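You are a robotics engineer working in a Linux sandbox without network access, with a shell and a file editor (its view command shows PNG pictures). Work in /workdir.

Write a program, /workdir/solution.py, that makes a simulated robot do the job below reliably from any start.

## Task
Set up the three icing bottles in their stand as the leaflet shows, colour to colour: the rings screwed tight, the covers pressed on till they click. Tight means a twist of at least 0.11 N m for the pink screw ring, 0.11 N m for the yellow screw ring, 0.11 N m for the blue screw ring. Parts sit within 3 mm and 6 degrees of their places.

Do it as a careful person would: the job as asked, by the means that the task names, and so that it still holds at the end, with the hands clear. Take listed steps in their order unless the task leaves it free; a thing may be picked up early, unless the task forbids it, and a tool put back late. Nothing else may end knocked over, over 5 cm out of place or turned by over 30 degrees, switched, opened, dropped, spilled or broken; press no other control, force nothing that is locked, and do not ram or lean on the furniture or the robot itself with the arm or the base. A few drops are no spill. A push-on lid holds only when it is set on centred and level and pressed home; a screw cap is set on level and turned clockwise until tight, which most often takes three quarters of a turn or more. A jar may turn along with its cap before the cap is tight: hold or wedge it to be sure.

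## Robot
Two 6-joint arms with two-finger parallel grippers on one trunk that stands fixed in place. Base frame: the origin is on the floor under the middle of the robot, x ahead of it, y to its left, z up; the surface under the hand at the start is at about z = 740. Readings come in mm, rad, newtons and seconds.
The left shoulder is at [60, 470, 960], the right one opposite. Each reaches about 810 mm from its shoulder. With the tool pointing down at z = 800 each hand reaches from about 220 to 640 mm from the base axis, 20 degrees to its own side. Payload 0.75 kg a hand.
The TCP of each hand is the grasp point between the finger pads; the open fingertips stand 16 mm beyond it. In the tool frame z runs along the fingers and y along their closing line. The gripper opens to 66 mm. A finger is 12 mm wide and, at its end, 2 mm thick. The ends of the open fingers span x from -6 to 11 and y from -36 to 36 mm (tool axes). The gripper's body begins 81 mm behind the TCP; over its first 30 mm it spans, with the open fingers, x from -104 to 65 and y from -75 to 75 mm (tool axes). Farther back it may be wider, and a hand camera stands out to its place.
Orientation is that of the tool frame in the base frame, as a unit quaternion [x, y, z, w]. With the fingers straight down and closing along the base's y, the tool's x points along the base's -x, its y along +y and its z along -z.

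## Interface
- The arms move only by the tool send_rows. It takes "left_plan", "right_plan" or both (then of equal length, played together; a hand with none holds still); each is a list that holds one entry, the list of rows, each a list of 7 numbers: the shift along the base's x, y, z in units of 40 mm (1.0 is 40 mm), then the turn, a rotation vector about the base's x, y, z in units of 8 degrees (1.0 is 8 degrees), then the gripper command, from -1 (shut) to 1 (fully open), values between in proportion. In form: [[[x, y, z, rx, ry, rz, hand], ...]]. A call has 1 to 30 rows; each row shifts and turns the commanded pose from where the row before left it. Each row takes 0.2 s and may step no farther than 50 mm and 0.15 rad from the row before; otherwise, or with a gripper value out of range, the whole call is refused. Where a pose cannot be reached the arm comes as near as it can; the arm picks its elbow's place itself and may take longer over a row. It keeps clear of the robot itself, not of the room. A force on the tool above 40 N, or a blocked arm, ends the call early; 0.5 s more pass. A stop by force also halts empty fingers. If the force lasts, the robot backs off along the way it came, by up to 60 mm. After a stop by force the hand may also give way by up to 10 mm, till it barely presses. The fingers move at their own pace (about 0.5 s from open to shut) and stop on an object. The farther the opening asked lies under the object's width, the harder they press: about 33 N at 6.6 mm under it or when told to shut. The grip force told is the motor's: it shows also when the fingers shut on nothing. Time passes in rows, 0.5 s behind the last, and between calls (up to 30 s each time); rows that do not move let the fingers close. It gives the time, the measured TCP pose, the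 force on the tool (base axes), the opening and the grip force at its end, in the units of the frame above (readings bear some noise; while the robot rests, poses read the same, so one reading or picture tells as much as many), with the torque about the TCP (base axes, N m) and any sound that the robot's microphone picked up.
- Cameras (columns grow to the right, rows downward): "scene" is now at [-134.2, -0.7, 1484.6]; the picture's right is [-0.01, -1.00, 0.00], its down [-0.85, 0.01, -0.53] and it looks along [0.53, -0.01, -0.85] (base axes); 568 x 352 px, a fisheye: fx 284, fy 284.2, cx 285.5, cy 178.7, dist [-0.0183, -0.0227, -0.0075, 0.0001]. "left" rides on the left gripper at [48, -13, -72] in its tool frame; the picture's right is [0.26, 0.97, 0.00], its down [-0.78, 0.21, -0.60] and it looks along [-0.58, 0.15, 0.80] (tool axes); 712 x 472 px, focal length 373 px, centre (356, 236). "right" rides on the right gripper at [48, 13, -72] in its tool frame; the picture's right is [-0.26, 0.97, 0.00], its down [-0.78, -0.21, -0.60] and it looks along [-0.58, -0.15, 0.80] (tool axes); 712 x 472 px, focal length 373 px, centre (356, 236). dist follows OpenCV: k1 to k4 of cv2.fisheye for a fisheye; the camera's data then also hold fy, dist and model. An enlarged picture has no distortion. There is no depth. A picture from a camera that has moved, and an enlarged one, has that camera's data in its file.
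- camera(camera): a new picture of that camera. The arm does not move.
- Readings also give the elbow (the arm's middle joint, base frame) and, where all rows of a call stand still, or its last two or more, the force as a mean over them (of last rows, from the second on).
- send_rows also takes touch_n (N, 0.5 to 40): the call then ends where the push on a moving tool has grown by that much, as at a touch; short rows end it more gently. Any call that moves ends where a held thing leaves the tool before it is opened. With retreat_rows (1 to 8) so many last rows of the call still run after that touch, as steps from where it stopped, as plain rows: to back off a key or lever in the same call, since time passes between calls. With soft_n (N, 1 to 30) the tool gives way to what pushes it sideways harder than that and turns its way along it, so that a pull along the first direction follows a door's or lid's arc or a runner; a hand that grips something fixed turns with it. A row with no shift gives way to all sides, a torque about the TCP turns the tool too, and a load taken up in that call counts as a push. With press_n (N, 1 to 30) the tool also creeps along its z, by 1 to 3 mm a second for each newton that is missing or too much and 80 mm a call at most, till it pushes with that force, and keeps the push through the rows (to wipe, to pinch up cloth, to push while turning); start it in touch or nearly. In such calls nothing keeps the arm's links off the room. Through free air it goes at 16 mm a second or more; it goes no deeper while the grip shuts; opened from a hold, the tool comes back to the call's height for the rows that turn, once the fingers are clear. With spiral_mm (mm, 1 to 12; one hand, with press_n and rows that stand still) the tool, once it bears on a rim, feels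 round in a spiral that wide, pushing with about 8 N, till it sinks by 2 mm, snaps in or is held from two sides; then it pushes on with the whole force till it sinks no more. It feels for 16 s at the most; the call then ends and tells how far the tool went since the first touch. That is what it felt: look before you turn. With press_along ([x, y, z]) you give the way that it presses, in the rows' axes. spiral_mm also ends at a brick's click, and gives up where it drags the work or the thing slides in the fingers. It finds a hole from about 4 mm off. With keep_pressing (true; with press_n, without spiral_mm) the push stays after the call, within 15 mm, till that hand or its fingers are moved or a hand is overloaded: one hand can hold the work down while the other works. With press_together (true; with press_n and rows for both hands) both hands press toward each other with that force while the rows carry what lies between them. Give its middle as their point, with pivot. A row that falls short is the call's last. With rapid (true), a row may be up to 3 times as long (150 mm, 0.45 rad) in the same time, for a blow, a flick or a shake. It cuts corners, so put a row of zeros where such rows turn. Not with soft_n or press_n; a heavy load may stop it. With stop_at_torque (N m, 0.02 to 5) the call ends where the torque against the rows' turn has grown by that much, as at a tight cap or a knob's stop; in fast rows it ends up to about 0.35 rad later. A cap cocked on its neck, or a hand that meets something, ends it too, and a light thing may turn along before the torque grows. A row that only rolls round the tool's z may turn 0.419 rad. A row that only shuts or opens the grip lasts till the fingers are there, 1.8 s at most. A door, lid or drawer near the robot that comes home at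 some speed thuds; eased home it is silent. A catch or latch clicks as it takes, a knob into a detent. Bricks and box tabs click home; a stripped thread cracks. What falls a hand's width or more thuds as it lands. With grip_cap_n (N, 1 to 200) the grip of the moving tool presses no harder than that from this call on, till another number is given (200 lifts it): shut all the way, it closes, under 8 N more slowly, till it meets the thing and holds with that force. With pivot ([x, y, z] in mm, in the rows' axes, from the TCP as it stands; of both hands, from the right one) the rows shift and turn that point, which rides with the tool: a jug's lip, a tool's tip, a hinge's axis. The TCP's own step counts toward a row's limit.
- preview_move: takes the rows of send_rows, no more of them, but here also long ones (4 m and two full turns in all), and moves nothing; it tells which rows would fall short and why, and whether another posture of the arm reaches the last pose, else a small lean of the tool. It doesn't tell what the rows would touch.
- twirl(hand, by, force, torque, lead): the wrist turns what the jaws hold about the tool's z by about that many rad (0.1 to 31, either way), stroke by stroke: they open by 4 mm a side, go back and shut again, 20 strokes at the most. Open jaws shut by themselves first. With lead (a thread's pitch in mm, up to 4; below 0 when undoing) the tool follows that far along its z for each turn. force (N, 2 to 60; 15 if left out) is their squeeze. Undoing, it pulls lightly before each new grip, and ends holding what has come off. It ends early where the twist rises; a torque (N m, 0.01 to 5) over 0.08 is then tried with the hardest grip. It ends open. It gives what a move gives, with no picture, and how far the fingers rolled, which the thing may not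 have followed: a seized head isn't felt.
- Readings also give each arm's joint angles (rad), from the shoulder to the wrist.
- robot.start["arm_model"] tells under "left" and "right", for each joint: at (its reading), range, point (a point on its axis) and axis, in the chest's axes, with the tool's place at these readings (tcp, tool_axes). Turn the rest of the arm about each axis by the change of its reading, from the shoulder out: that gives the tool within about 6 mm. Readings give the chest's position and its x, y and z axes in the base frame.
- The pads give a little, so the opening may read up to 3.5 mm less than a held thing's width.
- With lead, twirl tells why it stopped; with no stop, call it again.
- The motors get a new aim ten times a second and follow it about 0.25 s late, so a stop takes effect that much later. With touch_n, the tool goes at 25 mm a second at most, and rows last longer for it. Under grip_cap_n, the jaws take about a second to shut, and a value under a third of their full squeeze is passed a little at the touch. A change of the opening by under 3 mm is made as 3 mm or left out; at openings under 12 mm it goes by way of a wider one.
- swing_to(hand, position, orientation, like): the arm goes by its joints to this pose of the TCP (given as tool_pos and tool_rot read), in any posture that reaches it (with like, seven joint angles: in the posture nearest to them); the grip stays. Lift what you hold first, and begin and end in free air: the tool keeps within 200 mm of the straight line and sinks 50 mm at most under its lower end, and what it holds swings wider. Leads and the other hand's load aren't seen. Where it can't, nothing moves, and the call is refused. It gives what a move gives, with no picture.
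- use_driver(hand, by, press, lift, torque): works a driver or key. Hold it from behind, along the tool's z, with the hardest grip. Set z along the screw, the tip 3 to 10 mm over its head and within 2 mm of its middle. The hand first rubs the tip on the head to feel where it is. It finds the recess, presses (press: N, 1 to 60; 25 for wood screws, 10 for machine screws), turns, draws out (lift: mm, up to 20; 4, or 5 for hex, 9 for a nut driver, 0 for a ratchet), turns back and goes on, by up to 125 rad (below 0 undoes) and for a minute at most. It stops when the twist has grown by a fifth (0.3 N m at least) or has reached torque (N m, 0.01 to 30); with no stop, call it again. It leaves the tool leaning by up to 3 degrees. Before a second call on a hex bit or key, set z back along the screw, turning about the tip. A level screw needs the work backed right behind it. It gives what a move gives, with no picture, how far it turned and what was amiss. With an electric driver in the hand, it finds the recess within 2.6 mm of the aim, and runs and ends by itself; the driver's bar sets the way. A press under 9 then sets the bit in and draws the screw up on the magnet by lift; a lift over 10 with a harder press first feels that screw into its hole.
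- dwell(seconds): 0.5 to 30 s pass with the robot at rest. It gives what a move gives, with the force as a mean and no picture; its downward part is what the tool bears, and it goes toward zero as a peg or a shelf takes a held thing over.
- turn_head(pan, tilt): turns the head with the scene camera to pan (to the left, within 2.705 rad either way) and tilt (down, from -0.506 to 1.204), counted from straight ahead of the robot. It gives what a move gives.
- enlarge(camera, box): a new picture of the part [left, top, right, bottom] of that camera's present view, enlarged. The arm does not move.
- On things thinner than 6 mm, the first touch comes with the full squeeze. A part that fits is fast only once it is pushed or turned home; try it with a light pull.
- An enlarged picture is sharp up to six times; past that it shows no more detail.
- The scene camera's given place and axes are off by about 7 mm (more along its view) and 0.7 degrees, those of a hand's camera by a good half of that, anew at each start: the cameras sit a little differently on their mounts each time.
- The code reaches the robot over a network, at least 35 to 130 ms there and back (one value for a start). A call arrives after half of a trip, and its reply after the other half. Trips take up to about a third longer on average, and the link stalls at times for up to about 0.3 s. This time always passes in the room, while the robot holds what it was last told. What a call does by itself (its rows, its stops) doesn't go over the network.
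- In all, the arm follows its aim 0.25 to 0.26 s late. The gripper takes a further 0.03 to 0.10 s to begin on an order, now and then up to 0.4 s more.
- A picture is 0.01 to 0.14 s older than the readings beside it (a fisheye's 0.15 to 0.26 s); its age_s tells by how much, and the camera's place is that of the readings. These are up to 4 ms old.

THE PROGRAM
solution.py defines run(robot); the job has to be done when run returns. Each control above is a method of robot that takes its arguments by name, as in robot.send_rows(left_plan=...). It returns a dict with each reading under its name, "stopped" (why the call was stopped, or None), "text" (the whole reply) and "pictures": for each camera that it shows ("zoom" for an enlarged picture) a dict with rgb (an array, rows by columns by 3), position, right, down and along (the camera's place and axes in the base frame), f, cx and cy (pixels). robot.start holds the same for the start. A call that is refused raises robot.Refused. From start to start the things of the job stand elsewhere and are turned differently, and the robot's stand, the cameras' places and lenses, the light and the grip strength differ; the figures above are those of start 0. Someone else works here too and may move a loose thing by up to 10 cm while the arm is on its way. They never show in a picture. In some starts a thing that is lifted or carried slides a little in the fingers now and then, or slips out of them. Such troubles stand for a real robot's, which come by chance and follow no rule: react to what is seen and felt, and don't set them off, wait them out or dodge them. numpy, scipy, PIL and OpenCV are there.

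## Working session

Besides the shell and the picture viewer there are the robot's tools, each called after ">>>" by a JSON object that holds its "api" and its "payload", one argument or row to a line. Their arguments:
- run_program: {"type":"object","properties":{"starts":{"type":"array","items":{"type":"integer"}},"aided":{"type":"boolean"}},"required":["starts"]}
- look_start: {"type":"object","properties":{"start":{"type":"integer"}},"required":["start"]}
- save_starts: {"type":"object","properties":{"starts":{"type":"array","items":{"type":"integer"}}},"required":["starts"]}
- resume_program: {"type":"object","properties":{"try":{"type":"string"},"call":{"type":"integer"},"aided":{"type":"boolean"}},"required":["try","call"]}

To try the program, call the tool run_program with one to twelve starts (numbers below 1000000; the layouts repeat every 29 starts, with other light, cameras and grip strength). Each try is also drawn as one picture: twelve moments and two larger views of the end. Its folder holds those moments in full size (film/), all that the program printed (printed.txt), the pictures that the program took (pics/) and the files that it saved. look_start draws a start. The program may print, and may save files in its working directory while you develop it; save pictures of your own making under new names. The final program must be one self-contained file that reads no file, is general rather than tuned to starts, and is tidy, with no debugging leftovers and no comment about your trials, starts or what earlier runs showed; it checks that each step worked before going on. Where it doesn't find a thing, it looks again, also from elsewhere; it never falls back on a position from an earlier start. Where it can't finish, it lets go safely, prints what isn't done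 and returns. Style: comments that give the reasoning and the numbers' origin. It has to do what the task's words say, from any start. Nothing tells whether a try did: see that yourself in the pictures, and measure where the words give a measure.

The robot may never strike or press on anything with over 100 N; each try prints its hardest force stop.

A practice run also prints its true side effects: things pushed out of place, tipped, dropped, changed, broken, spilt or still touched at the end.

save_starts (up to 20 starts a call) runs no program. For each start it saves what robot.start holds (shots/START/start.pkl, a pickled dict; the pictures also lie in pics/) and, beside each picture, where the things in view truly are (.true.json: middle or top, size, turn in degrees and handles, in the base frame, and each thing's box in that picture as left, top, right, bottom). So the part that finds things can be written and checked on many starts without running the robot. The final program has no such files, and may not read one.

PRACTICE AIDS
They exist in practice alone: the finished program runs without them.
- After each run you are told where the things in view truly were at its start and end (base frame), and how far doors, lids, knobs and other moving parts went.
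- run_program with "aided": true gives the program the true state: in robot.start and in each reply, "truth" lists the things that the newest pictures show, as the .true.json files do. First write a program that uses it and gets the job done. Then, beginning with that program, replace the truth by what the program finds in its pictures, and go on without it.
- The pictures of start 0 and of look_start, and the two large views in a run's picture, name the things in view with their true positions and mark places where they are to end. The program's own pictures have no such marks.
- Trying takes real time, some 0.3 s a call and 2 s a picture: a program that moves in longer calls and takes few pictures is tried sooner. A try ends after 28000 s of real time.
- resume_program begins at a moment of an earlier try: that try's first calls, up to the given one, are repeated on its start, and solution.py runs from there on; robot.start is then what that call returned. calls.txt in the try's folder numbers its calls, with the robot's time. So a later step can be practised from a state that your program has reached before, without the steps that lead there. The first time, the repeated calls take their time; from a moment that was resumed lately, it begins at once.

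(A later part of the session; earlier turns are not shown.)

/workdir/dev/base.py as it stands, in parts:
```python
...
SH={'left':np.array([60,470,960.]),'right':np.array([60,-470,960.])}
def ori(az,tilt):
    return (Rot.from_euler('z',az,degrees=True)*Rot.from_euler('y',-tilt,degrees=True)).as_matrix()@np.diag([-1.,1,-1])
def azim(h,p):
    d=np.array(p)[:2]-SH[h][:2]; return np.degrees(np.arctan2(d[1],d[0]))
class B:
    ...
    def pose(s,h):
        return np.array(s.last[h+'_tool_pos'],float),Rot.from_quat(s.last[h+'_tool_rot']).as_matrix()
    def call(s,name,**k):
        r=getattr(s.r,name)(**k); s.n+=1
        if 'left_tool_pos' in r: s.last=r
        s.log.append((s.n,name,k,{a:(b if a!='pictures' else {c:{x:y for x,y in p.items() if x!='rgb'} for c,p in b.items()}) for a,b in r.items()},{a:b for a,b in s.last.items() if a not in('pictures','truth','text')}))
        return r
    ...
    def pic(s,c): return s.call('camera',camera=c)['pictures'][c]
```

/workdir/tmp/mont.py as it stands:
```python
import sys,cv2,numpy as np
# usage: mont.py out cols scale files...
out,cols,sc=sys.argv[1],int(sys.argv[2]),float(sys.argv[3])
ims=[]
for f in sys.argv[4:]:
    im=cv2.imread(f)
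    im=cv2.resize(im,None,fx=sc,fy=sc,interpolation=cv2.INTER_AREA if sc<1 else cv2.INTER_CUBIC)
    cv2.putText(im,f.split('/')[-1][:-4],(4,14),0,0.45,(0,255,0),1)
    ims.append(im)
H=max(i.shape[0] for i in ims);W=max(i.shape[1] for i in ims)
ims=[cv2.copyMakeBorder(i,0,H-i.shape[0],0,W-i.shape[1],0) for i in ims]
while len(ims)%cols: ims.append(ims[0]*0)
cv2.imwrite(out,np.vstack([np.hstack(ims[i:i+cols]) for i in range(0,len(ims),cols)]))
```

View /workdir/tmp/m.png

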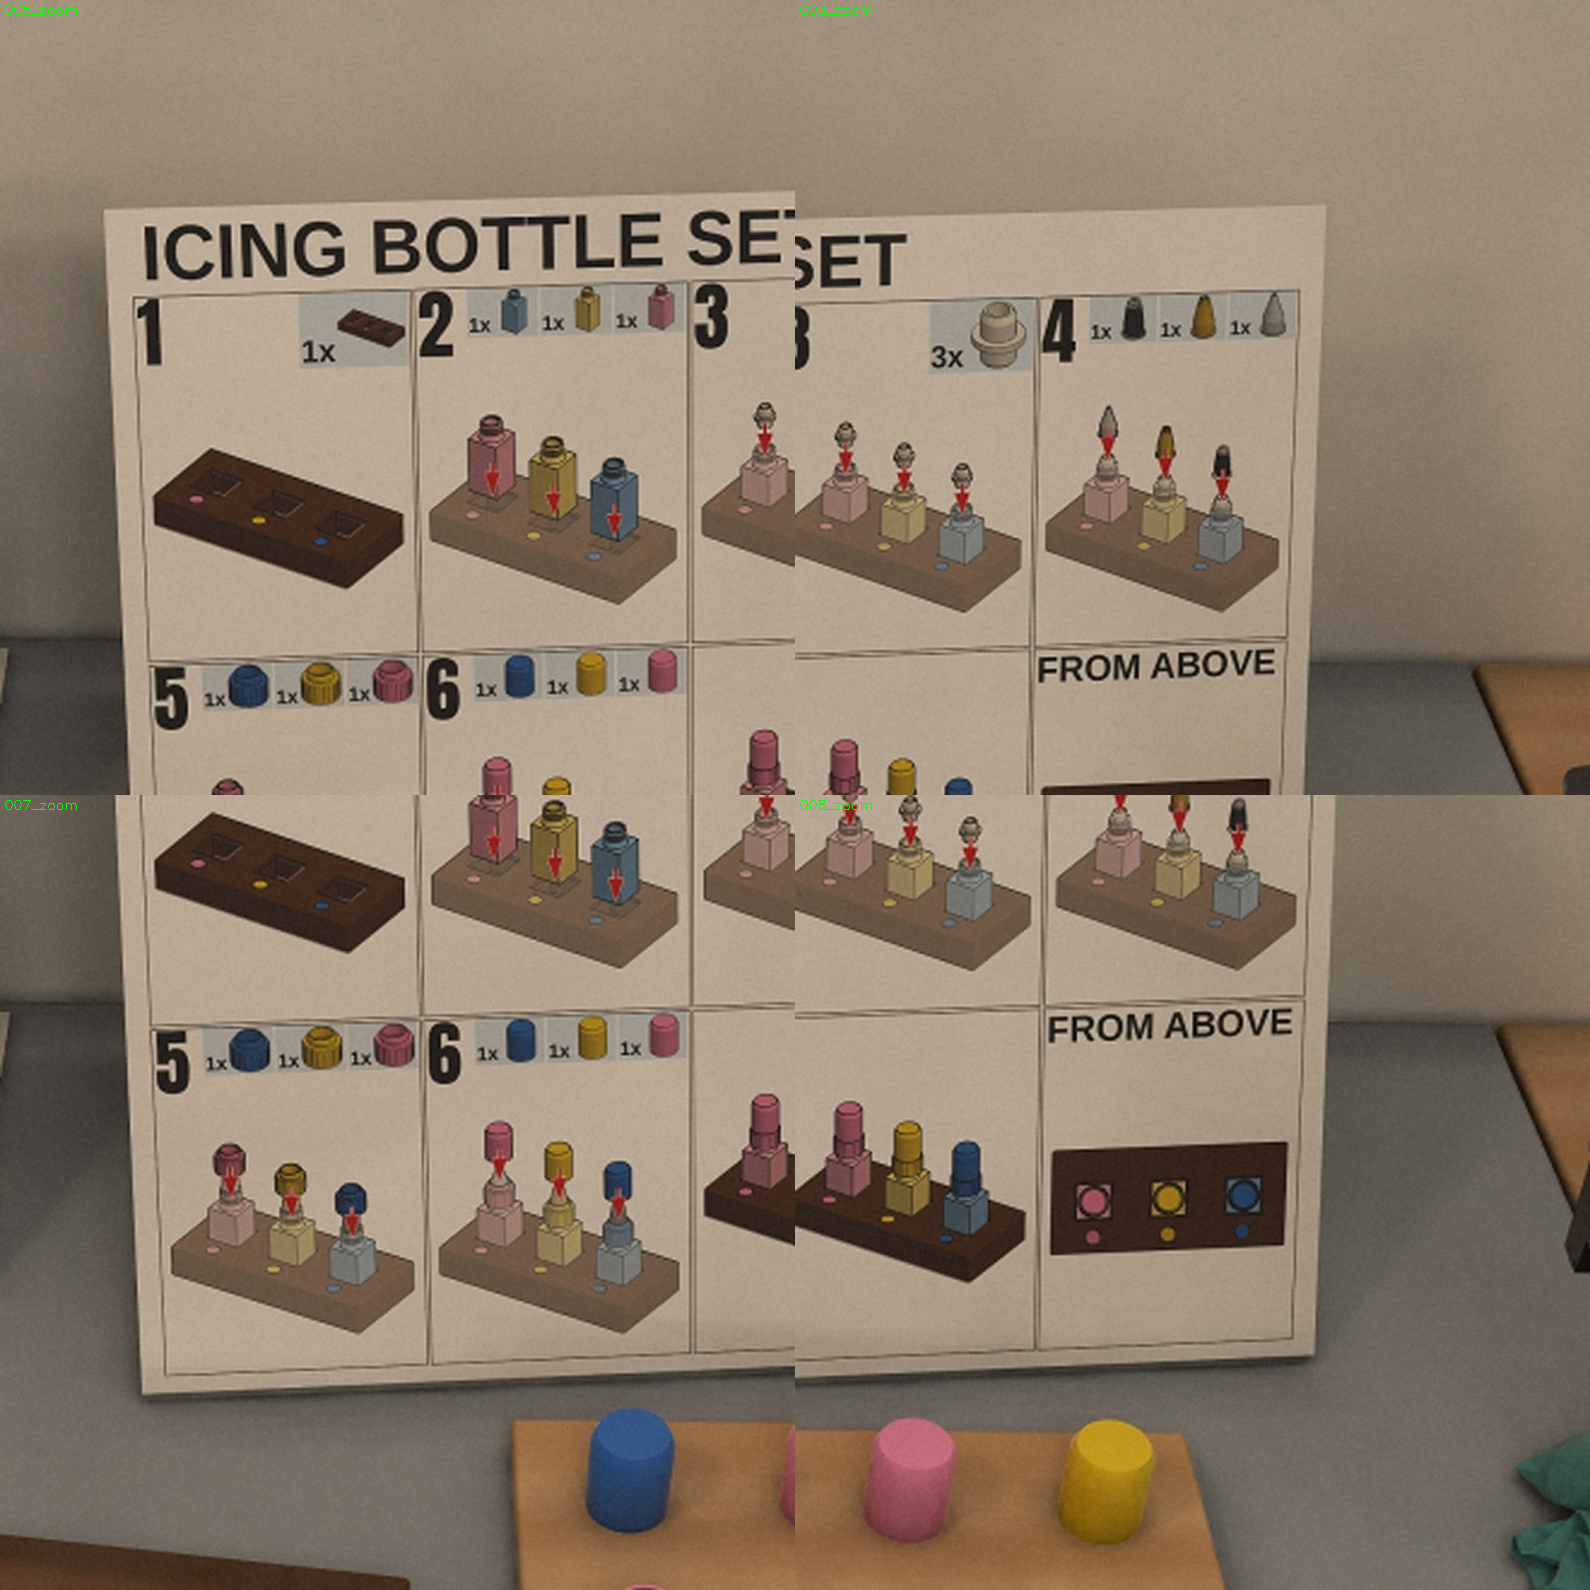

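View /workdir/tmp/m2.png

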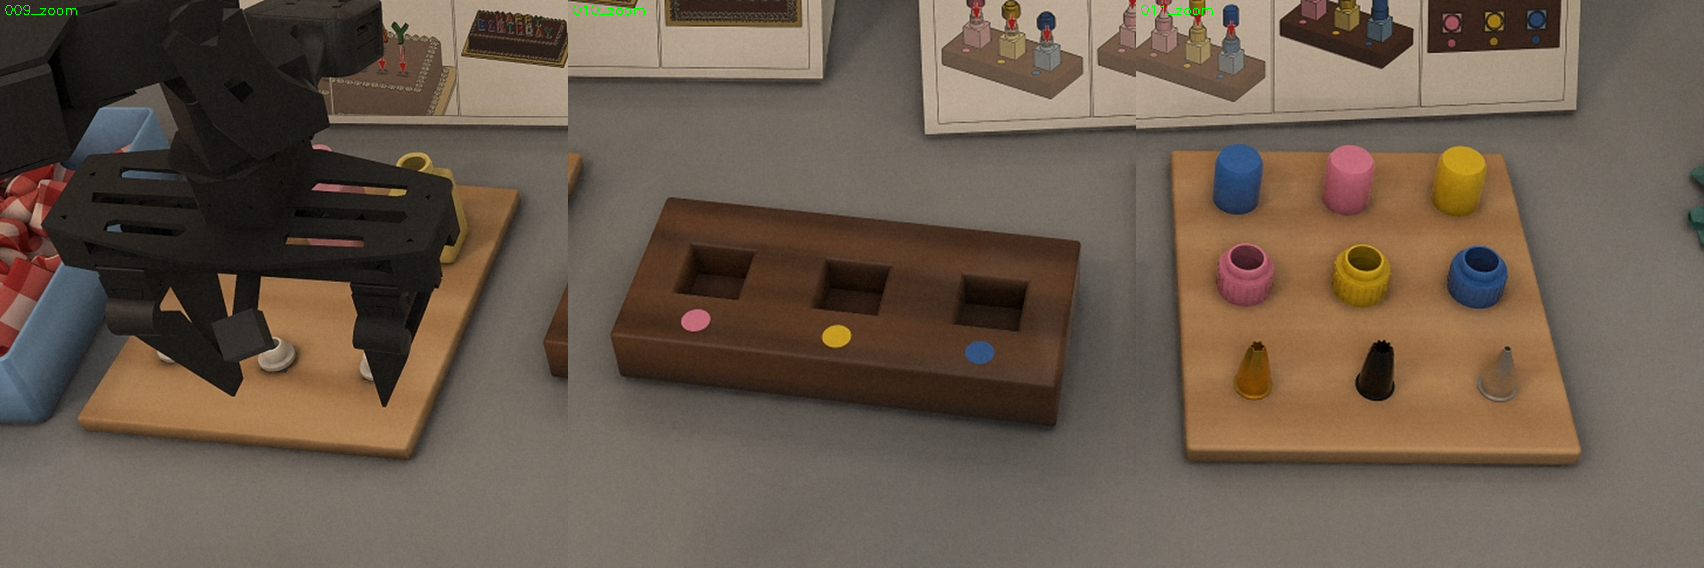

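```bash
cd /workdir; ls runs/004_start0/pics | grep png | tr '\n' ' '; df -h /workdir | tail -1
```

```text
000_left.png 000_right.png 000_scene.png 002_right.png 005_left.png 010_left.png 013_left.png 015_left.png 017_left.png 020_left.png 022_left.png 024_left.png 026_left.png 028_left.png 030_left.png 033_left.png 035_left.png 037_left.png 039_left.png 041_left.png 044_left.png 046_left.png 048_left.png 050_left.png 052_left.png 054_left.png 057_left.png 059_left.png 062_left.png 064_left.png 066_left.png 067_zoom.png 070_left.png 072_right.png 074_right.png 077_right.png 080_right.png 083_right.png /dev/vda        252G  1.5G   80G   2% /
```

```bash
cd /workdir; head -12 runs/004_start0/calls.txt; P=runs/004_start0/pics; rm tmp/m.png tmp/m2.png; python3 tmp/mont.py tmp/m.png 3 0.7 $P/{005,010,013,015,017,020,057,059,062}_left.png;  python3 tmp/mont.py tmp/m2.png 3 0.7 $P/{064,066}_left.png $P/067_zoom.png $P/{072,074,077,080,083,002}_right.png
```

```text
1 2.6 s send_rows
2 2.8 s camera
3 5.2 s send_rows
4 5.4 s camera
5 6.2 s send_rows
6 7.1 s send_rows
7 7.9 s send_rows
8 9.4 s send_rows
9 9.5 s camera
10 11.2 s send_rows
11 11.3 s camera
12 12.8 s send_rows
```

View /workdir/tmp/m.png

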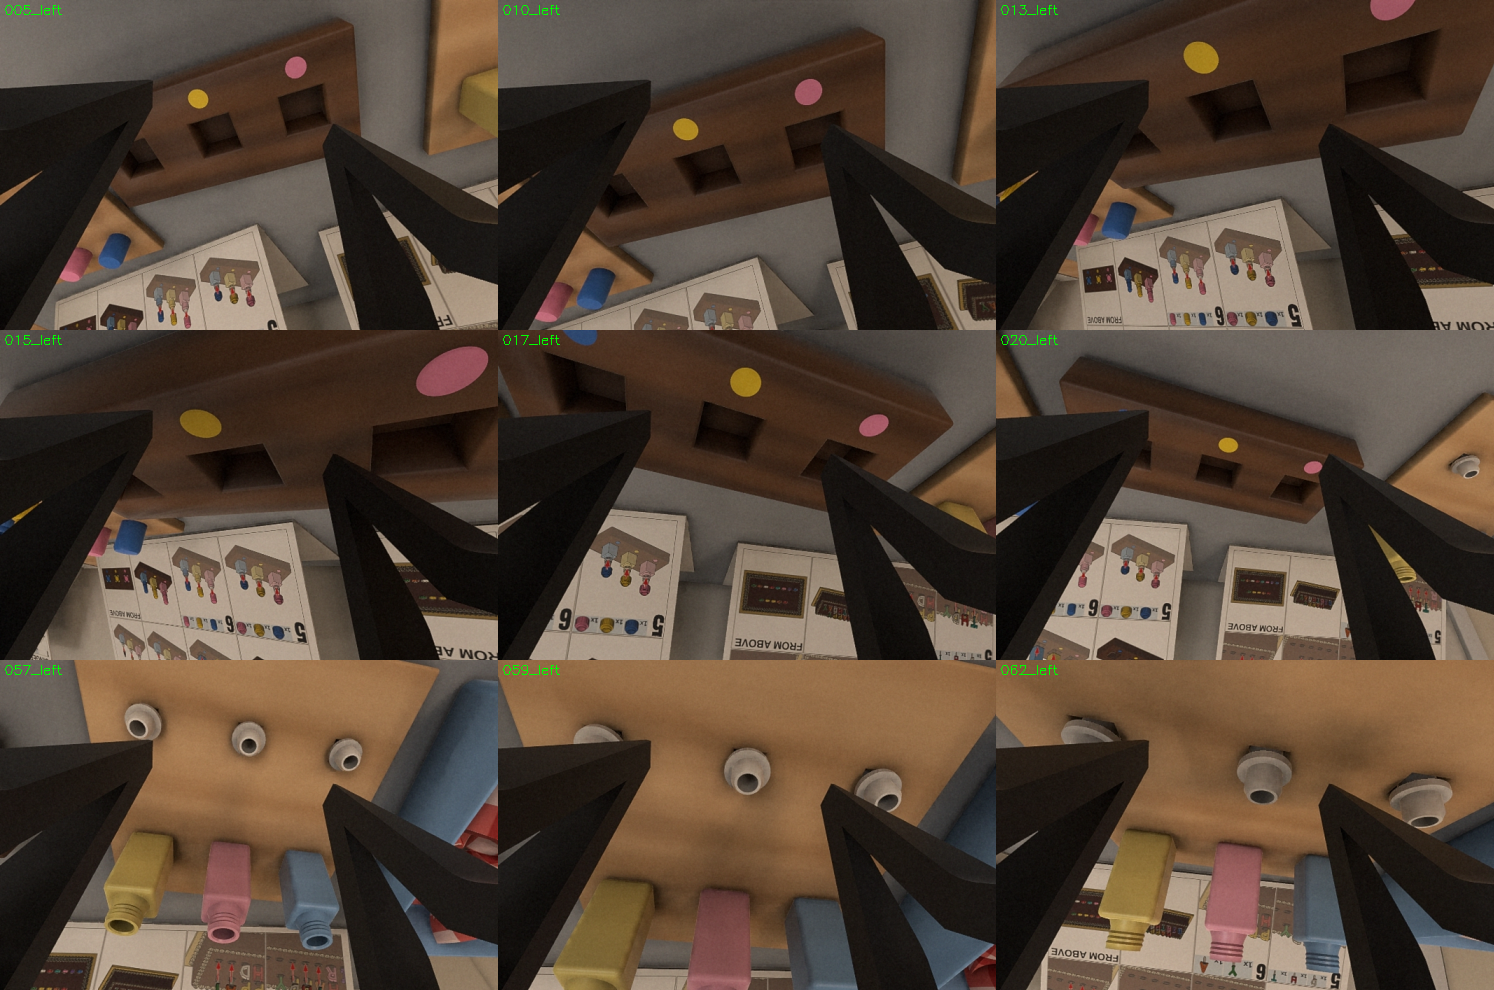

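View /workdir/tmp/m2.png

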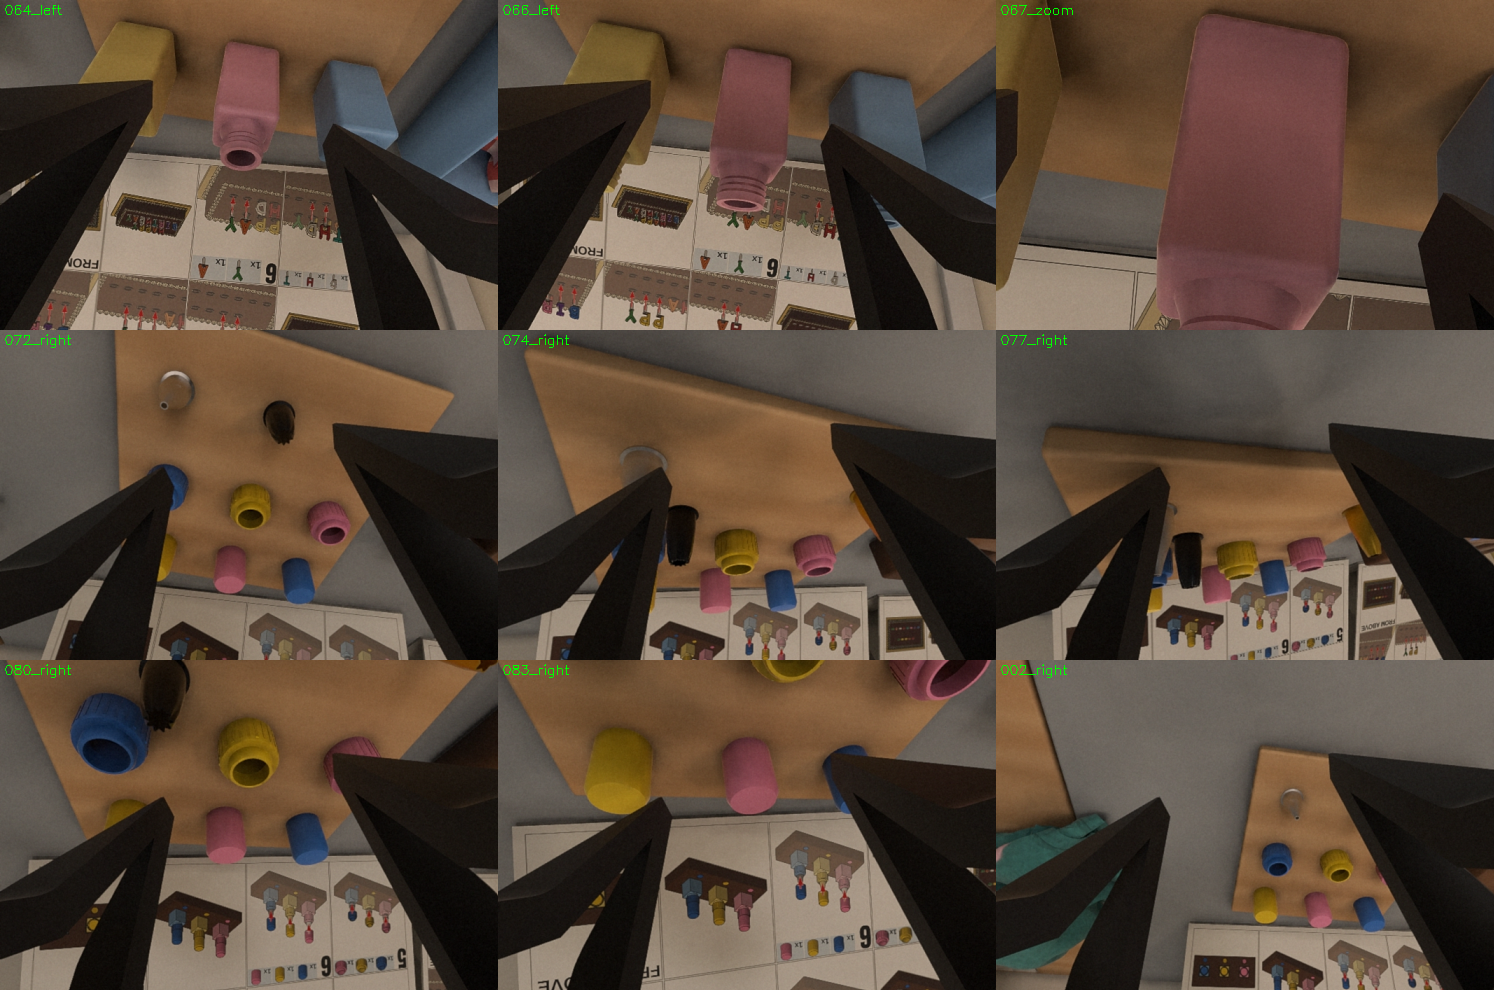

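```bash
cd /workdir; cat > dev/kin.py <<'E'
class Kin:
    IDX=[0,1,3,4,5,6]
    def __init__(s,start,h):
        m=start['arm_model'][h]; C=np.array(start['chest axes']).T; c=np.array(start['chest position'])
        s.q0=np.array(m['at'])[s.IDX]; s.lim=np.array(m['range'])[s.IDX]
        s.pt=np.array(m['point'])[s.IDX]@C.T+c; a=np.array(m['axis'])[s.IDX]@C.T; s.ax=a/np.linalg.norm(a,axis=1)[:,None]
        s.p0=C@np.array(m['tcp'])+c; s.R0=Rot.from_matrix(C@np.array(m['tool_axes']).T).as_matrix()
    def chain(s,q):
        R=np.eye(3);t=np.zeros(3);P=[];A=[]
        for i in range(6):
            P.append(R@s.pt[i]+t);A.append(R@s.ax[i])
            r=cv2.Rodrigues(s.ax[i]*(q[i]-s.q0[i]))[0]
            t=t+R@(s.pt[i]-r@s.pt[i]); R=R@r
        return R@s.p0+t,R@s.R0,np.array(P),np.array(A)
    def fk(s,q): return s.chain(q)[:2]
    def jac(s,q):
        p,R,P,A=s.chain(q); return np.vstack([np.cross(A,p-P).T,A.T])
    def ik(s,p,R,q):
        q=np.array(q,float); W=np.array([1,1,1,200,200,200.])
        for i in range(60):
            p1,R1,P,A=s.chain(q); J=np.vstack([np.cross(A,p1-P).T,A.T])*W[:,None]
            e=np.r_[p-p1,cv2.Rodrigues(R@R1.T)[0].ravel()]*W
            if np.abs(e).max()<1e-3: break
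            dq=np.linalg.solve(J.T@J+1*np.eye(6),J.T@e); dq*=min(1,0.3/np.abs(dq).max()); q+=dq
        return q
E
cat > tmp/a1.py <<'E'
exec(open('dev/base.py').read()); exec(open('dev/kin.py').read())
st=pickle.load(open('shots/0/start.pkl','rb')); log=pickle.load(open('runs/004_start0/log.pkl','rb'))
K={h:Kin(st,h) for h in SH}
cmd={h:(np.array(st[h+'_tool_pos']),Rot.from_quat(st[h+'_tool_rot']).as_matrix()) for h in SH}
qc={h:K[h].q0 for h in SH}
for n,name,k,r,last in log:
    if name!='send_rows': continue
    h='left' if 'left_plan' in k else 'right'
    p,R=cmd[h]
    for row in k[h+'_plan'][0]:
        p=p+np.array(row[:3])*40; R=Rot.from_rotvec(np.radians(np.array(row[3:6])*8)).as_matrix()@R
    cmd[h]=(p,R)
    q=np.array(r[h+'_joint angles'])[Kin.IDX]
    pf,Rf=K[h].fk(q); pm=np.array(r[h+'_tool_pos']); Rm=Rot.from_quat(r[h+'_tool_rot']).as_matrix()
    q1=K[h].ik(p,R,q); 
    print(n,h[0],'fkerr',np.round(pf-pm,1),'dq',np.round(q1-qc[h],2),'lag(mrad)',np.round((q1-q)*1000).astype(int)); qc[h]=q1
E
python3 tmp/a1.py
```

```text
1 r fkerr [0.  0.3 0.1] dq [-0.4   0.14  0.46 -0.   -0.61 -0.86] lag(mrad) [  1  15  -3 -12  -8   8]
3 l fkerr [-0.  -0.4  0.6] dq [-0.3   0.12  0.18 -0.   -0.31 -0.95] lag(mrad) [  5  20   0 -17 -18   6]
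5 l fkerr [ 0.5 -0.3  0. ] dq [ 0.  0. -0.  0.  0. -0.] lag(mrad) [  6  18   0 -17 -16   6]
6 l fkerr [ 0.3 -0.1 -0.7] dq [-0.  0. -0.  0.  0.  0.] lag(mrad) [  6  18  -2 -17 -16   6]
7 l fkerr [ 0.3 -0.2 -0.4] dq [0. 0. 0. 0. 0. 0.] lag(mrad) [  6  18  -2 -17 -16   6]
8 l fkerr [ 0.3 -0.   0.2] dq [ 0.    0.06  0.07 -0.   -0.13  0.  ] lag(mrad) [  6  18  -2 -17 -13   8]
10 l fkerr [ 0.2 -0.4 -0.2] dq [ 0.01 -0.07  0.17  0.   -0.45  0.  ] lag(mrad) [  7 -21  -4 -31 -15  29]
12 l fkerr [ 0.1  0.2 -0.4] dq [-0.   -0.01  0.19  0.   -0.36 -0.  ] lag(mrad) [  7 -17 -12 -59  -7  62]
14 l fkerr [ 0.1  0.5 -0.1] dq [ 0.12  0.09 -0.36 -0.21  0.62  0.87] lag(mrad) [  3  24 -33  -3  16   4]
16 l fkerr [-0.1 -0.4  0.3] dq [ 0.12 -0.24  0.25 -0.02  0.02  0.13] lag(mrad) [  4 -21  -1  -3   8   7]
18 l fkerr [ 0.1 -0.7  0.6] dq [-0.  0. -0.  0.  0. -0.] lag(mrad) [  2 -17  -5  -2   9   3]
20 l fkerr [-0.2 -0.  -0.6] dq [-0.  0. -0.  0.  0. -0.] lag(mrad) [  0 -15 -10  -2   8   1]
22 l fkerr [ 0.2 -0.  -0.1] dq [-0.  0. -0.  0.  0. -0.] lag(mrad) [ -2 -12 -14   1   9  -1]
24 l fkerr [ 0.7  0.4 -0.2] dq [-0.  0. -0.  0.  0. -0.] lag(mrad) [ -1 -10 -17   1  10  -3]
26 l fkerr [ 0.6  0.4 -0.5] dq [ 0. -0.  0. -0. -0.  0.] lag(mrad) [  0 -12 -14   1   9  -1]
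28 l fkerr [ 0.4  0.2 -0.6] dq [ 0. -0.  0. -0. -0.  0.] lag(mrad) [  2 -14 -10   0   8   1]
30 l fkerr [ 0.3 -0.3  0.3] dq [ 0. -0.  0. -0. -0.  0.] lag(mrad) [  2 -14  -7   0   7   3]
32 l fkerr [ 0.3 -0.3 -0.3] dq [ 0. -0.  0. -0. -0.  0.] lag(mrad) [  2 -16  -9  -1   6   3]
34 l fkerr [0.2 0.  0.1] dq [ 0.  0.  0. -0. -0.  0.] lag(mrad) [  2 -13  -9  -1   4   4]
36 l fkerr [ 0.2 -0.1  0. ] dq [ 0.  0.  0. -0. -0.  0.] lag(mrad) [  2 -11  -8  -1   1   4]
38 l fkerr [ 0.3 -0.1  0. ] dq [ 0.  0.  0. -0. -0.  0.] lag(mrad) [  2 -10  -6  -2  -2   5]
40 l fkerr [ 0.2  0.2 -0.5] dq [ 0.  0.  0. -0. -0.  0.] lag(mrad) [ 2 -9 -9 -1  1  3]
42 l fkerr [0.3 0.1 0.4] dq [-0. -0. -0.  0.  0. -0.] lag(mrad) [  2  -8 -10  -1   3   3]
44 l fkerr [0.1 0.3 0. ] dq [-0. -0. -0.  0.  0. -0.] lag(mrad) [  2  -9 -13   0   6   2]
46 l fkerr [ 0.2  0.3 -0.2] dq [-0. -0. -0.  0.  0. -0.] lag(mrad) [  2 -11 -14   0   9   1]
48 l fkerr [ 0.2  0.3 -0.2] dq [-0. -0. -0.  0.  0. -0.] lag(mrad) [  2 -12 -16   0   9   0]
50 l fkerr [ 0.2  0.2 -0.6] dq [-0.77 -0.06  0.23  0.24 -0.01 -1.  ] lag(mrad) [  6  23 -17 -21  -4  13]
52 l fkerr [ 0.   0.3 -0.4] dq [-0.    0.12  0.05 -0.   -0.16  0.  ] lag(mrad) [ 10  24  -8 -21  -8  20]
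54 l fkerr [ 0.1 -0.1 -0.3] dq [-0.   -0.12  0.43  0.   -0.83 -0.  ] lag(mrad) [  10   -1   -3 -376  -28  381]
56 l fkerr [-0.1 -0.3  0. ] dq [-0.01  0.06 -0.52 -0.    0.63  0.  ] lag(mrad) [  9  22 -14 -37 -11  36]
58 l fkerr [-0.3 -0.7 -0.6] dq [-0.    0.03  0.18  0.   -0.38 -0.  ] lag(mrad) [  9  23  -5 -89 -17  86]
61 l fkerr [0.2 0.1 0.2] dq [ 0.34 -0.27  0.   -0.    0.79  0.  ] lag(mrad) [ 13  -8  -9 -19 -12  22]
63 r fkerr [ 0.  -0.   0.2] dq [ 0.14  0.41 -0.52  0.    0.11 -0.  ] lag(mrad) [ 11  19 -33 -16  11   8]
65 r fkerr [0.4 0.2 0.8] dq [ 0.02 -0.16  0.54 -0.   -0.73  0.  ] lag(mrad) [ 11 -23  -5 -35  -7  43]
67 r fkerr [-0.7 -0.2 -0.7] dq [-0.   -0.02  0.24 -0.   -0.4   0.  ] lag(mrad) [   7  -18   -8 -328   -9  340]
69 r fkerr [0.1 0.4 0.4] dq [-0.   -0.2  -0.03  0.    0.23 -0.  ] lag(mrad) [ 10 -18 -21 -80   5  89]
70 r fkerr [-0.2 -0.1 -0.6] dq [-0.07  0.4  -0.63  0.    0.4  -0.  ] lag(mrad) [  2  14 -26 -23   5  25]
72 r fkerr [-0.4 -0.1  0.3] dq [-0.06  0.12 -0.19 -0.   -0.01 -0.  ] lag(mrad) [  1  11 -27 -24   2  25]
```

```bash
cd /workdir; cat > tmp/a2.py <<'E'
exec(open('dev/base.py').read()); import json
def load(f):
    c=json.load(open(f+'.json')); c['rgb']=cv2.imread(f+'.png'); c['R']=np.array([c['right'],c['down'],c['along']]); return c
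def proj(c,P):
    X=(P-np.array(c['position']))@c['R'].T
    return np.stack([c['cx']-.5+c['f']*X[...,0]/X[...,2],c['cy']-.5+c['f']*X[...,1]/X[...,2]],-1)
a=np.radians(-98); ex=np.array([np.cos(a),np.sin(a),0]); ey=np.array([-np.sin(a),np.cos(a),0])
u,v=np.meshgrid(np.arange(-150,150,.4),np.arange(80,-80,-.4))
P=np.array([525,107,780])+u[...,None]*ex+v[...,None]*ey
out=[]
for f in ['runs/003_start0/pics/010_zoom','runs/003_start0/pics/000_left','runs/004_start0/pics/005_left','runs/004_start0/pics/010_left','runs/004_start0/pics/017_left','runs/004_start0/pics/020_left']:
    c=load(f); m=proj(c,P).astype(np.float32); im=cv2.remap(c['rgb'],m,None,cv2.INTER_CUBIC)
    im=np.clip(im*1.7,0,255).astype(np.uint8)
    cv2.rectangle(im,(62,62),(687,337),(0,255,0),1)
    for x in(-75,0,75): cv2.drawMarker(im,(int((x+150)/.4),200),(0,255,0),0,20)
    out.append(im)
cv2.imwrite('tmp/m.png',np.vstack([np.hstack(out[i:i+2]) for i in (0,2,4)]))
E
python3 tmp/a2.py
```

```text
(no output)
```

View /workdir/tmp/m.png

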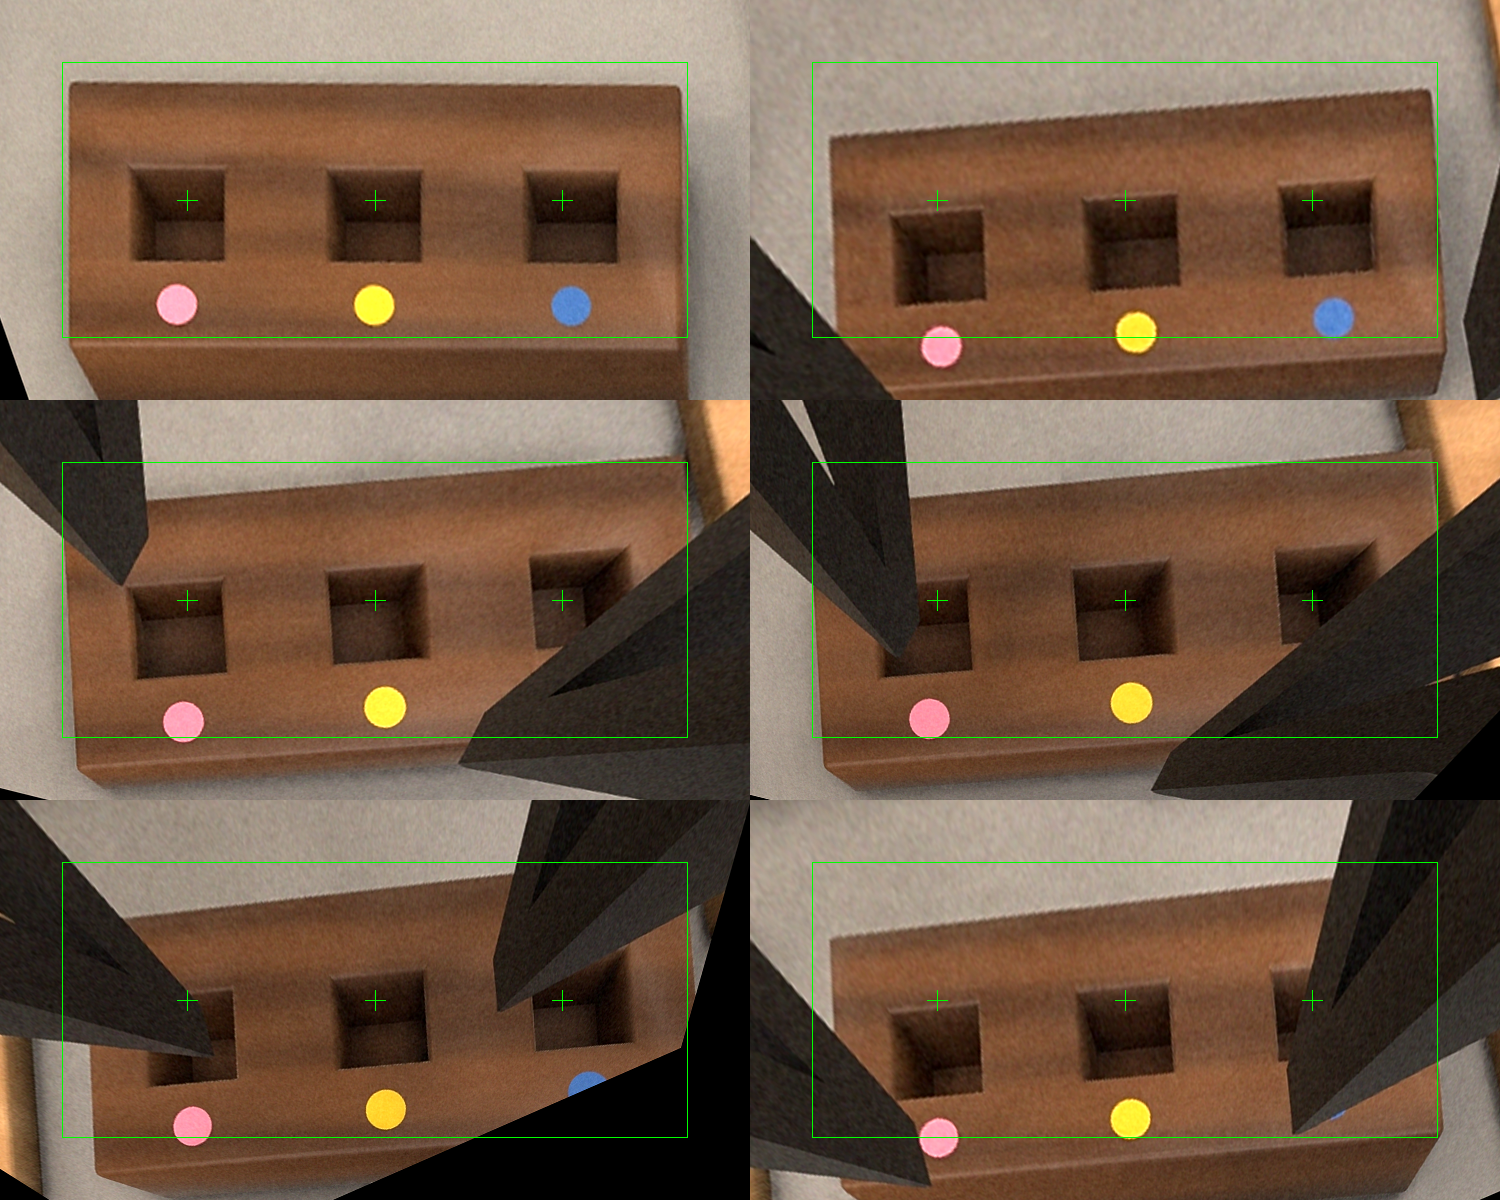

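```bash
cd /workdir; cat > dev/base2.py <<'E'
class B2(B):
    def __init__(s,robot):
        super().__init__(robot); s.K={h:Kin(robot.start,h) for h in SH}
        s.qc={h:s.K[h].ik(*s.cmd[h],s.K[h].q0) for h in SH}
        pickle.dump({k:v for k,v in robot.start.items() if k!='pictures'},open('start.pkl','wb'))
        s.rec=[]
    def q(s,h):
        return s.K[h].ik(*s.pose(h),np.array(s.last[h+'_joint angles'])[Kin.IDX])
    def qrows(s,h,qs,**k):
        rows=[]; p0,R0=s.cmd[h]
        for q in qs:
            p,R=s.K[h].fk(q)
            rows.append([float(x) for x in list((p-p0)/40)+list(np.degrees(Rot.from_matrix(R@R0.T).as_rotvec())/8)+[s.grip[h]]]); p0,R0=p,R
        for i in range(0,len(rows),30): r=s.call('send_rows',**{h+'_plan':[rows[i:i+30]]},**k)
        s.cmd[h]=(p0,R0); s.qc[h]=np.array(qs[-1]); return r
    def move(s,h,*a,**k):
        r=super().move(h,*a,**k); s.qc[h]=s.K[h].ik(*s.cmd[h],s.q(h)); return r
    def note(s,h,tag,pic=False):
        d=dict(h=h,tag=tag,qc=s.qc[h].copy(),q=s.q(h),qr=np.array(s.last[h+'_joint angles'])[Kin.IDX],pose=s.pose(h),F=np.r_[s.last[h+'_force'],s.last[h+'_moment']],t=s.last['clock'],op=s.last[h+'_opening'])
        if pic:
            c=dict(s.pic(h)); d['png']=cv2.imencode('.png',c.pop('rgb')[...,::-1])[1].tobytes(); d['cam']=c
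        s.rec.append(d)
    def save(s):
        super().save(); pickle.dump(s.rec,open('rec.pkl','wb'))
E
cat > dev/e3.py <<'E'
def run(robot):
    b=B2(robot); rng=np.random.default_rng(0)
    print(b.call('preview_move',left_plan=[[[0,0,-1,0,0,0,1],[8,0,0,0,0,0,1]]])['text'])
    b.move('left',[300,330,950],ori(-20,0))
    for h,ctr in (('right',[380,-90,880]),('left',[420,130,880])):
        b.move(h,ctr,ori(azim(h,ctr)*.6,0),hold=2); b.note(h,'0',True)
        q0=b.qc[h].copy()
        for a in list(range(0,48,4))+list(range(48,-48,-4))+list(range(-48,49,4))+list(range(48,-1,-4)):
            b.qrows(h,[q0+a/1000*np.array([1,-1,1,1,1,1])]); b.note(h,'ramp',a%24==0)
        for j in range(6):
            for a in (.08,-.08):
                q=q0.copy(); q[j]+=a
                b.qrows(h,[(q+q0)/2,q,q,q,(q+q0)/2,q0,q0,q0]); b.note(h,f'j{j}',True)
        sg=1 if h=='left' else -1
        n=0
        while n<26:
            p=np.array([rng.uniform(320,560),rng.uniform(-20,420) if h=='left' else rng.uniform(-300,0),rng.uniform(870,960)])
            R=ori(azim(h,p)*rng.uniform(0,1)+rng.uniform(-25,25),rng.uniform(-5,30))@Rot.from_euler('x',rng.uniform(-8,8),degrees=True).as_matrix()
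            if np.linalg.norm(p-200*R[:,2]-SH[h])>590: continue
            q=b.K[h].ik(p,R,q0)
            if q[4]<0.45: continue
            b.move(h,p,R,hold=2); b.note(h,'rand',True); n+=1
        b.move(h,[300,sg*330,950],ori(-20*sg,0))
    b.save()
E
cat dev/base.py dev/kin.py dev/base2.py dev/e3.py > solution.py
```

```text
(no output)
```

>>> {"api": "run_program", "payload": {
  "starts": [0,5],
  "aided": false
}}

```text
start 0: the program ran to its end; ended at 331 s after 336 calls; force stops 0; side effects: none; picture: runs/005_start0/film.png
truly, at the start (base frame, mm): bottle stand middle [525.0, 107.0, 760.0], turned -98.0 degrees; pink icing bottle middle [605.0, 407.0, 795.0], turned -96.0 degrees; white coupler middle [497.0, 488.0, 759.0], turned -96.0 degrees; silver nozzle middle [473.0, -243.0, 771.0], turned -90.0 degrees; yellow icing bottle middle [598.0, 338.0, 795.0], turned -96.0 degrees; white coupler middle [490.0, 419.0, 759.0], turned -96.0 degrees; gold nozzle middle [473.0, -103.0, 771.0], turned -90.0 degrees; blue icing bottle middle [611.0, 477.0, 795.0], turned -96.0 degrees; white coupler middle [483.0, 349.0, 759.0], turned -96.0 degrees; black nozzle middle [473.0, -173.0, 771.0], turned -90.0 degrees; pink screw ring middle [548.0, -103.0, 767.0], turned 90.0 degrees; pink nozzle cover middle [623.0, -173.0, 772.0], turned 90.0 degrees; yellow screw ring middle [548.0, -173.0, 767.0], turned 90.0 degrees; yellow nozzle cover middle [623.0, -243.0, 772.0], turned 90.0 degrees; blue screw ring middle [548.0, -243.0, 767.0], turned 90.0 degrees; blue nozzle cover middle [623.0, -103.0, 772.0], turned 90.0 degrees
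truly, at the end (base frame, mm): bottle stand middle [525.0, 107.0, 760.0], turned -98.0 degrees; pink icing bottle middle [605.0, 407.0, 795.0], turned -96.0 degrees; silver nozzle middle [473.0, -243.0, 771.0], turned -90.0 degrees; yellow icing bottle middle [598.0, 338.0, 795.0], turned -96.0 degrees; gold nozzle middle [473.0, -103.0, 771.0], turned -90.0 degrees; blue icing bottle middle [611.0, 477.0, 795.0], turned -96.0 degrees; black nozzle middle [473.0, -173.0, 771.0], turned -90.0 degrees; pink screw ring middle [548.0, -103.0, 767.0], turned 90.0 degrees; pink nozzle cover middle [623.0, -173.0, 772.0], turned 90.0 degrees; yellow screw ring middle [548.0, -173.0, 767.0], turned 90.0 degrees; yellow nozzle cover middle [623.0, -243.0, 772.0], turned 90.0 degrees; blue screw ring middle [548.0, -243.0, 767.0], turned 90.0 degrees; blue nozzle cover middle [623.0, -103.0, 772.0], turned 90.0 degrees; bottle board middle [550.0, 413.0, 747.0], turned -96.0 degrees; nozzle board middle [548.0, -173.0, 747.0], turned -90.0 degrees; teal t-shirt middle [629.0, -505.0, 775.0], its own corners (two of the hem, then the upper outer ends) [[710.0, -510.0, 742.0], [634.0, -528.0, 741.0], [613.0, -407.0, 741.0], [690.0, -578.0, 743.0]], the middle of its top edge [537.0, -453.0, 742.0], 17% lying open
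left hand would fall short: row 2 (row 2: the arm is stretched; short by 207.0 mm and 0.0 rad; no clear posture reaches the last pose from here)

start 5: the program ran to its end; ended at 312 s after 336 calls; force stops 0; side effects: none; picture: runs/005_start5/film.png
truly, at the start (base frame, mm): bottle stand middle [501.0, 119.0, 760.0], turned -88.0 degrees; pink icing bottle middle [633.0, 426.0, 795.0], turned -81.0 degrees; silver nozzle middle [473.0, -243.0, 771.0], turned -90.0 degrees; yellow icing bottle middle [643.0, 357.0, 795.0], turned -81.0 degrees; gold nozzle middle [473.0, -103.0, 771.0], turned -90.0 degrees; blue icing bottle middle [622.0, 495.0, 795.0], turned -81.0 degrees; black nozzle middle [473.0, -173.0, 771.0], turned -90.0 degrees; pink screw ring middle [548.0, -103.0, 767.0], turned 90.0 degrees; pink nozzle cover middle [623.0, -173.0, 772.0], turned 90.0 degrees; yellow screw ring middle [548.0, -173.0, 767.0], turned 90.0 degrees; yellow nozzle cover middle [623.0, -243.0, 772.0], turned 90.0 degrees; blue screw ring middle [548.0, -243.0, 767.0], turned 90.0 degrees; blue nozzle cover middle [623.0, -103.0, 772.0], turned 90.0 degrees; nozzle board middle [548.0, -173.0, 747.0], turned -90.0 degrees; teal t-shirt middle [629.0, -505.0, 775.0], its own corners (two of the hem, then the upper outer ends) [[710.0, -510.0, 742.0], [634.0, -528.0, 741.0], [613.0, -407.0, 741.0], [690.0, -578.0, 743.0]], the middle of its top edge [537.0, -453.0, 742.0], 17% lying open
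truly, at the end (base frame, mm): bottle stand middle [501.0, 119.0, 760.0], turned -88.0 degrees; pink icing bottle middle [633.0, 426.0, 795.0], turned -81.0 degrees; silver nozzle middle [473.0, -243.0, 771.0], turned -90.0 degrees; yellow icing bottle middle [643.0, 357.0, 795.0], turned -81.0 degrees; gold nozzle middle [473.0, -103.0, 771.0], turned -90.0 degrees; black nozzle middle [473.0, -173.0, 771.0], turned -90.0 degrees; pink screw ring middle [548.0, -103.0, 767.0], turned 90.0 degrees; pink nozzle cover middle [623.0, -173.0, 772.0], turned 90.0 degrees; yellow screw ring middle [548.0, -173.0, 767.0], turned 90.0 degrees; yellow nozzle cover middle [623.0, -243.0, 772.0], turned 90.0 degrees; blue screw ring middle [548.0, -243.0, 767.0], turned 90.0 degrees; blue nozzle cover middle [623.0, -103.0, 772.0], turned 90.0 degrees; bottle board middle [578.0, 418.0, 747.0], turned -81.0 degrees; nozzle board middle [548.0, -173.0, 747.0], turned -90.0 degrees; teal t-shirt middle [629.0, -505.0, 775.0], its own corners (two of the hem, then the upper outer ends) [[710.0, -510.0, 742.0], [634.0, -528.0, 741.0], [613.0, -407.0, 741.0], [690.0, -578.0, 743.0]], the middle of its top edge [537.0, -453.0, 742.0], 17% lying open
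left hand would fall short: row 2 (row 2: the arm is stretched; short by 169.0 mm and 0.0 rad; no clear posture reaches the last pose from here)
```

```bash
cd /workdir; ls -d runs/*; D=$(ls -d runs/* | tail -1); ls -la $D; cat $D/printed.txt
```

```text
runs/003_start0
runs/004_start0
runs/005_start0
runs/005_start5
total 43048
drwxr-xr-x 4 agent agent     4096 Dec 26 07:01 .
drwxr-xr-x 6 agent agent     4096 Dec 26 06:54 ..
-rw-r--r-- 1 agent agent     6837 Jan  1  1970 calls.txt
drwxr-xr-x 2 agent agent     4096 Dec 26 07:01 film
-rw-r--r-- 1 agent agent  1295741 Jan  1  1970 film.png
-rw-r--r-- 1 agent agent   638453 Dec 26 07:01 log.pkl
drwxr-xr-x 2 agent agent    12288 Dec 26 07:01 pics
-rw-r--r-- 1 agent agent      145 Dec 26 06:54 printed.txt
-rw-r--r-- 1 agent agent 42092523 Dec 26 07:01 rec.pkl
-rw-r--r-- 1 agent agent     6112 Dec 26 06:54 solution.py
-rw-r--r-- 1 agent agent     3442 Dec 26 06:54 start.pkl
left hand would fall short: row 2 (row 2: the arm is stretched; short by 169.0 mm and 0.0 rad; no clear posture reaches the last pose from here)
```

```bash
cd /workdir; ls -la --time-style=full-iso runs/005_start*/{printed.txt,log.pkl}; cat > tmp/a3.py <<'E'
exec(open('dev/base.py').read()); exec(open('dev/kin.py').read())
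for D in ('runs/005_start0','runs/005_start5'):
  st=pickle.load(open(D+'/start.pkl','rb')); rec=pickle.load(open(D+'/rec.pkl','rb'))
  K={h:Kin(st,h) for h in SH}
  W=np.full((900,1500,3),255,np.uint8)
  for ih,h in enumerate(SH):
    rr=[r for r in rec if r['h']==h]
    lag=np.array([r['qc']-r['q'] for r in rr]); tau=np.array([K[h].jac(r['q']).T@(r['F']*[1e-3,1e-3,1e-3,1,1,1]) for r in rr])
    print(D,h)
    for j in range(6):
        c=np.polyfit(lag[:,j],tau[:,j],1); print('  kp',np.round(c,2),'res',np.std(tau[:,j]-np.polyval(c,lag[:,j])).round(3),'lag range',(np.percentile(lag[:,j],[2,98])*1000).round(1))
    ra=[r for r in rr if r['tag']=='ramp']; q0=rr[0]['qc']
    for j in range(6):
        x=np.array([r['qc'][j]-q0[j] for r in ra])*1000; y=np.array([r['q'][j]-q0[j] for r in ra])*1000
        ox,oy=125+250*j,225+450*ih
        cv2.line(W,(ox-100,oy+200),(ox+100,oy-200),(200,200,200))
        pts=np.c_[ox+x*2,oy-y*4].astype(np.int32); cv2.polylines(W,[pts],False,(0,0,255))
        for p in pts: cv2.circle(W,tuple(p),2,(255,0,0),-1)
  cv2.imwrite('tmp/m.png' if D.endswith('0') else 'tmp/m2.png',W)
E
python3 tmp/a3.py
```

```text
-rw-r--r-- 1 agent agent 638693 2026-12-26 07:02:03.558956336 +0000 runs/005_start0/log.pkl
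-rw-r--r-- 1 agent agent    145 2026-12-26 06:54:52.636579807 +0000 runs/005_start0/printed.txt
-rw-r--r-- 1 agent agent 638453 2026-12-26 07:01:28.653599510 +0000 runs/005_start5/log.pkl
-rw-r--r-- 1 agent agent    145 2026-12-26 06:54:51.573655027 +0000 runs/005_start5/printed.txt
runs/005_start0 left
  kp [ 5.51 -0.04] res 0.29 lag range [ 0.  12.1]
  kp [6.32 0.19] res 0.497 lag range [-21.   25.4]
  kp [-95.08  -0.89] res 1.28 lag range [-28.4  12.1]
  kp [-3.13 -0.04] res 0.103 lag range [-31.5  -1.5]
  kp [-27.53   0.01] res 1.042 lag range [-30.8  12.2]
  kp [-1.02  0.01] res 0.026 lag range [ 0.5 28.3]
runs/005_start0 right
  kp [-36.52   0.13] res 0.277 lag range [-2.2  9.9]
  kp [6.39 0.22] res 0.539 lag range [-26.7  21.3]
  kp [-130.29   -2.62] res 1.066 lag range [-43.1  -2.5]
  kp [-9.01 -0.08] res 0.117 lag range [-21.4  -1. ]
  kp [-16.5    0.16] res 1.165 lag range [-7.1 26.5]
  kp [-2.23  0.02] res 0.026 lag range [-1.7 20.6]
runs/005_start5 left
  kp [-26.52   0.14] res 0.289 lag range [ 0.3 11.4]
  kp [12.04  0.24] res 0.546 lag range [-23.4  20.4]
  kp [-148.52   -1.15] res 1.107 lag range [-21.9  10.1]
  kp [-3.08 -0.03] res 0.13 lag range [-25.3  -0.5]
  kp [-23.91  -0.06] res 1.132 lag range [-24.7   7.9]
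  kp [-1.37  0.02] res 0.029 lag range [ 1.8 25.8]
runs/005_start5 right
  kp [-21.83  -0.01] res 0.282 lag range [-3.7  6.3]
  kp [-1.88  0.22] res 0.502 lag range [-27.9  15.7]
  kp [-162.96   -2.55] res 0.93 lag range [-31.1  -4.6]
  kp [-6.79 -0.01] res 0.109 lag range [-13.5   8.9]
  kp [-49.08   0.53] res 0.99 lag range [-2.3 24.6]
  kp [-0.47 -0.  ] res 0.028 lag range [-6.  12.1]
```

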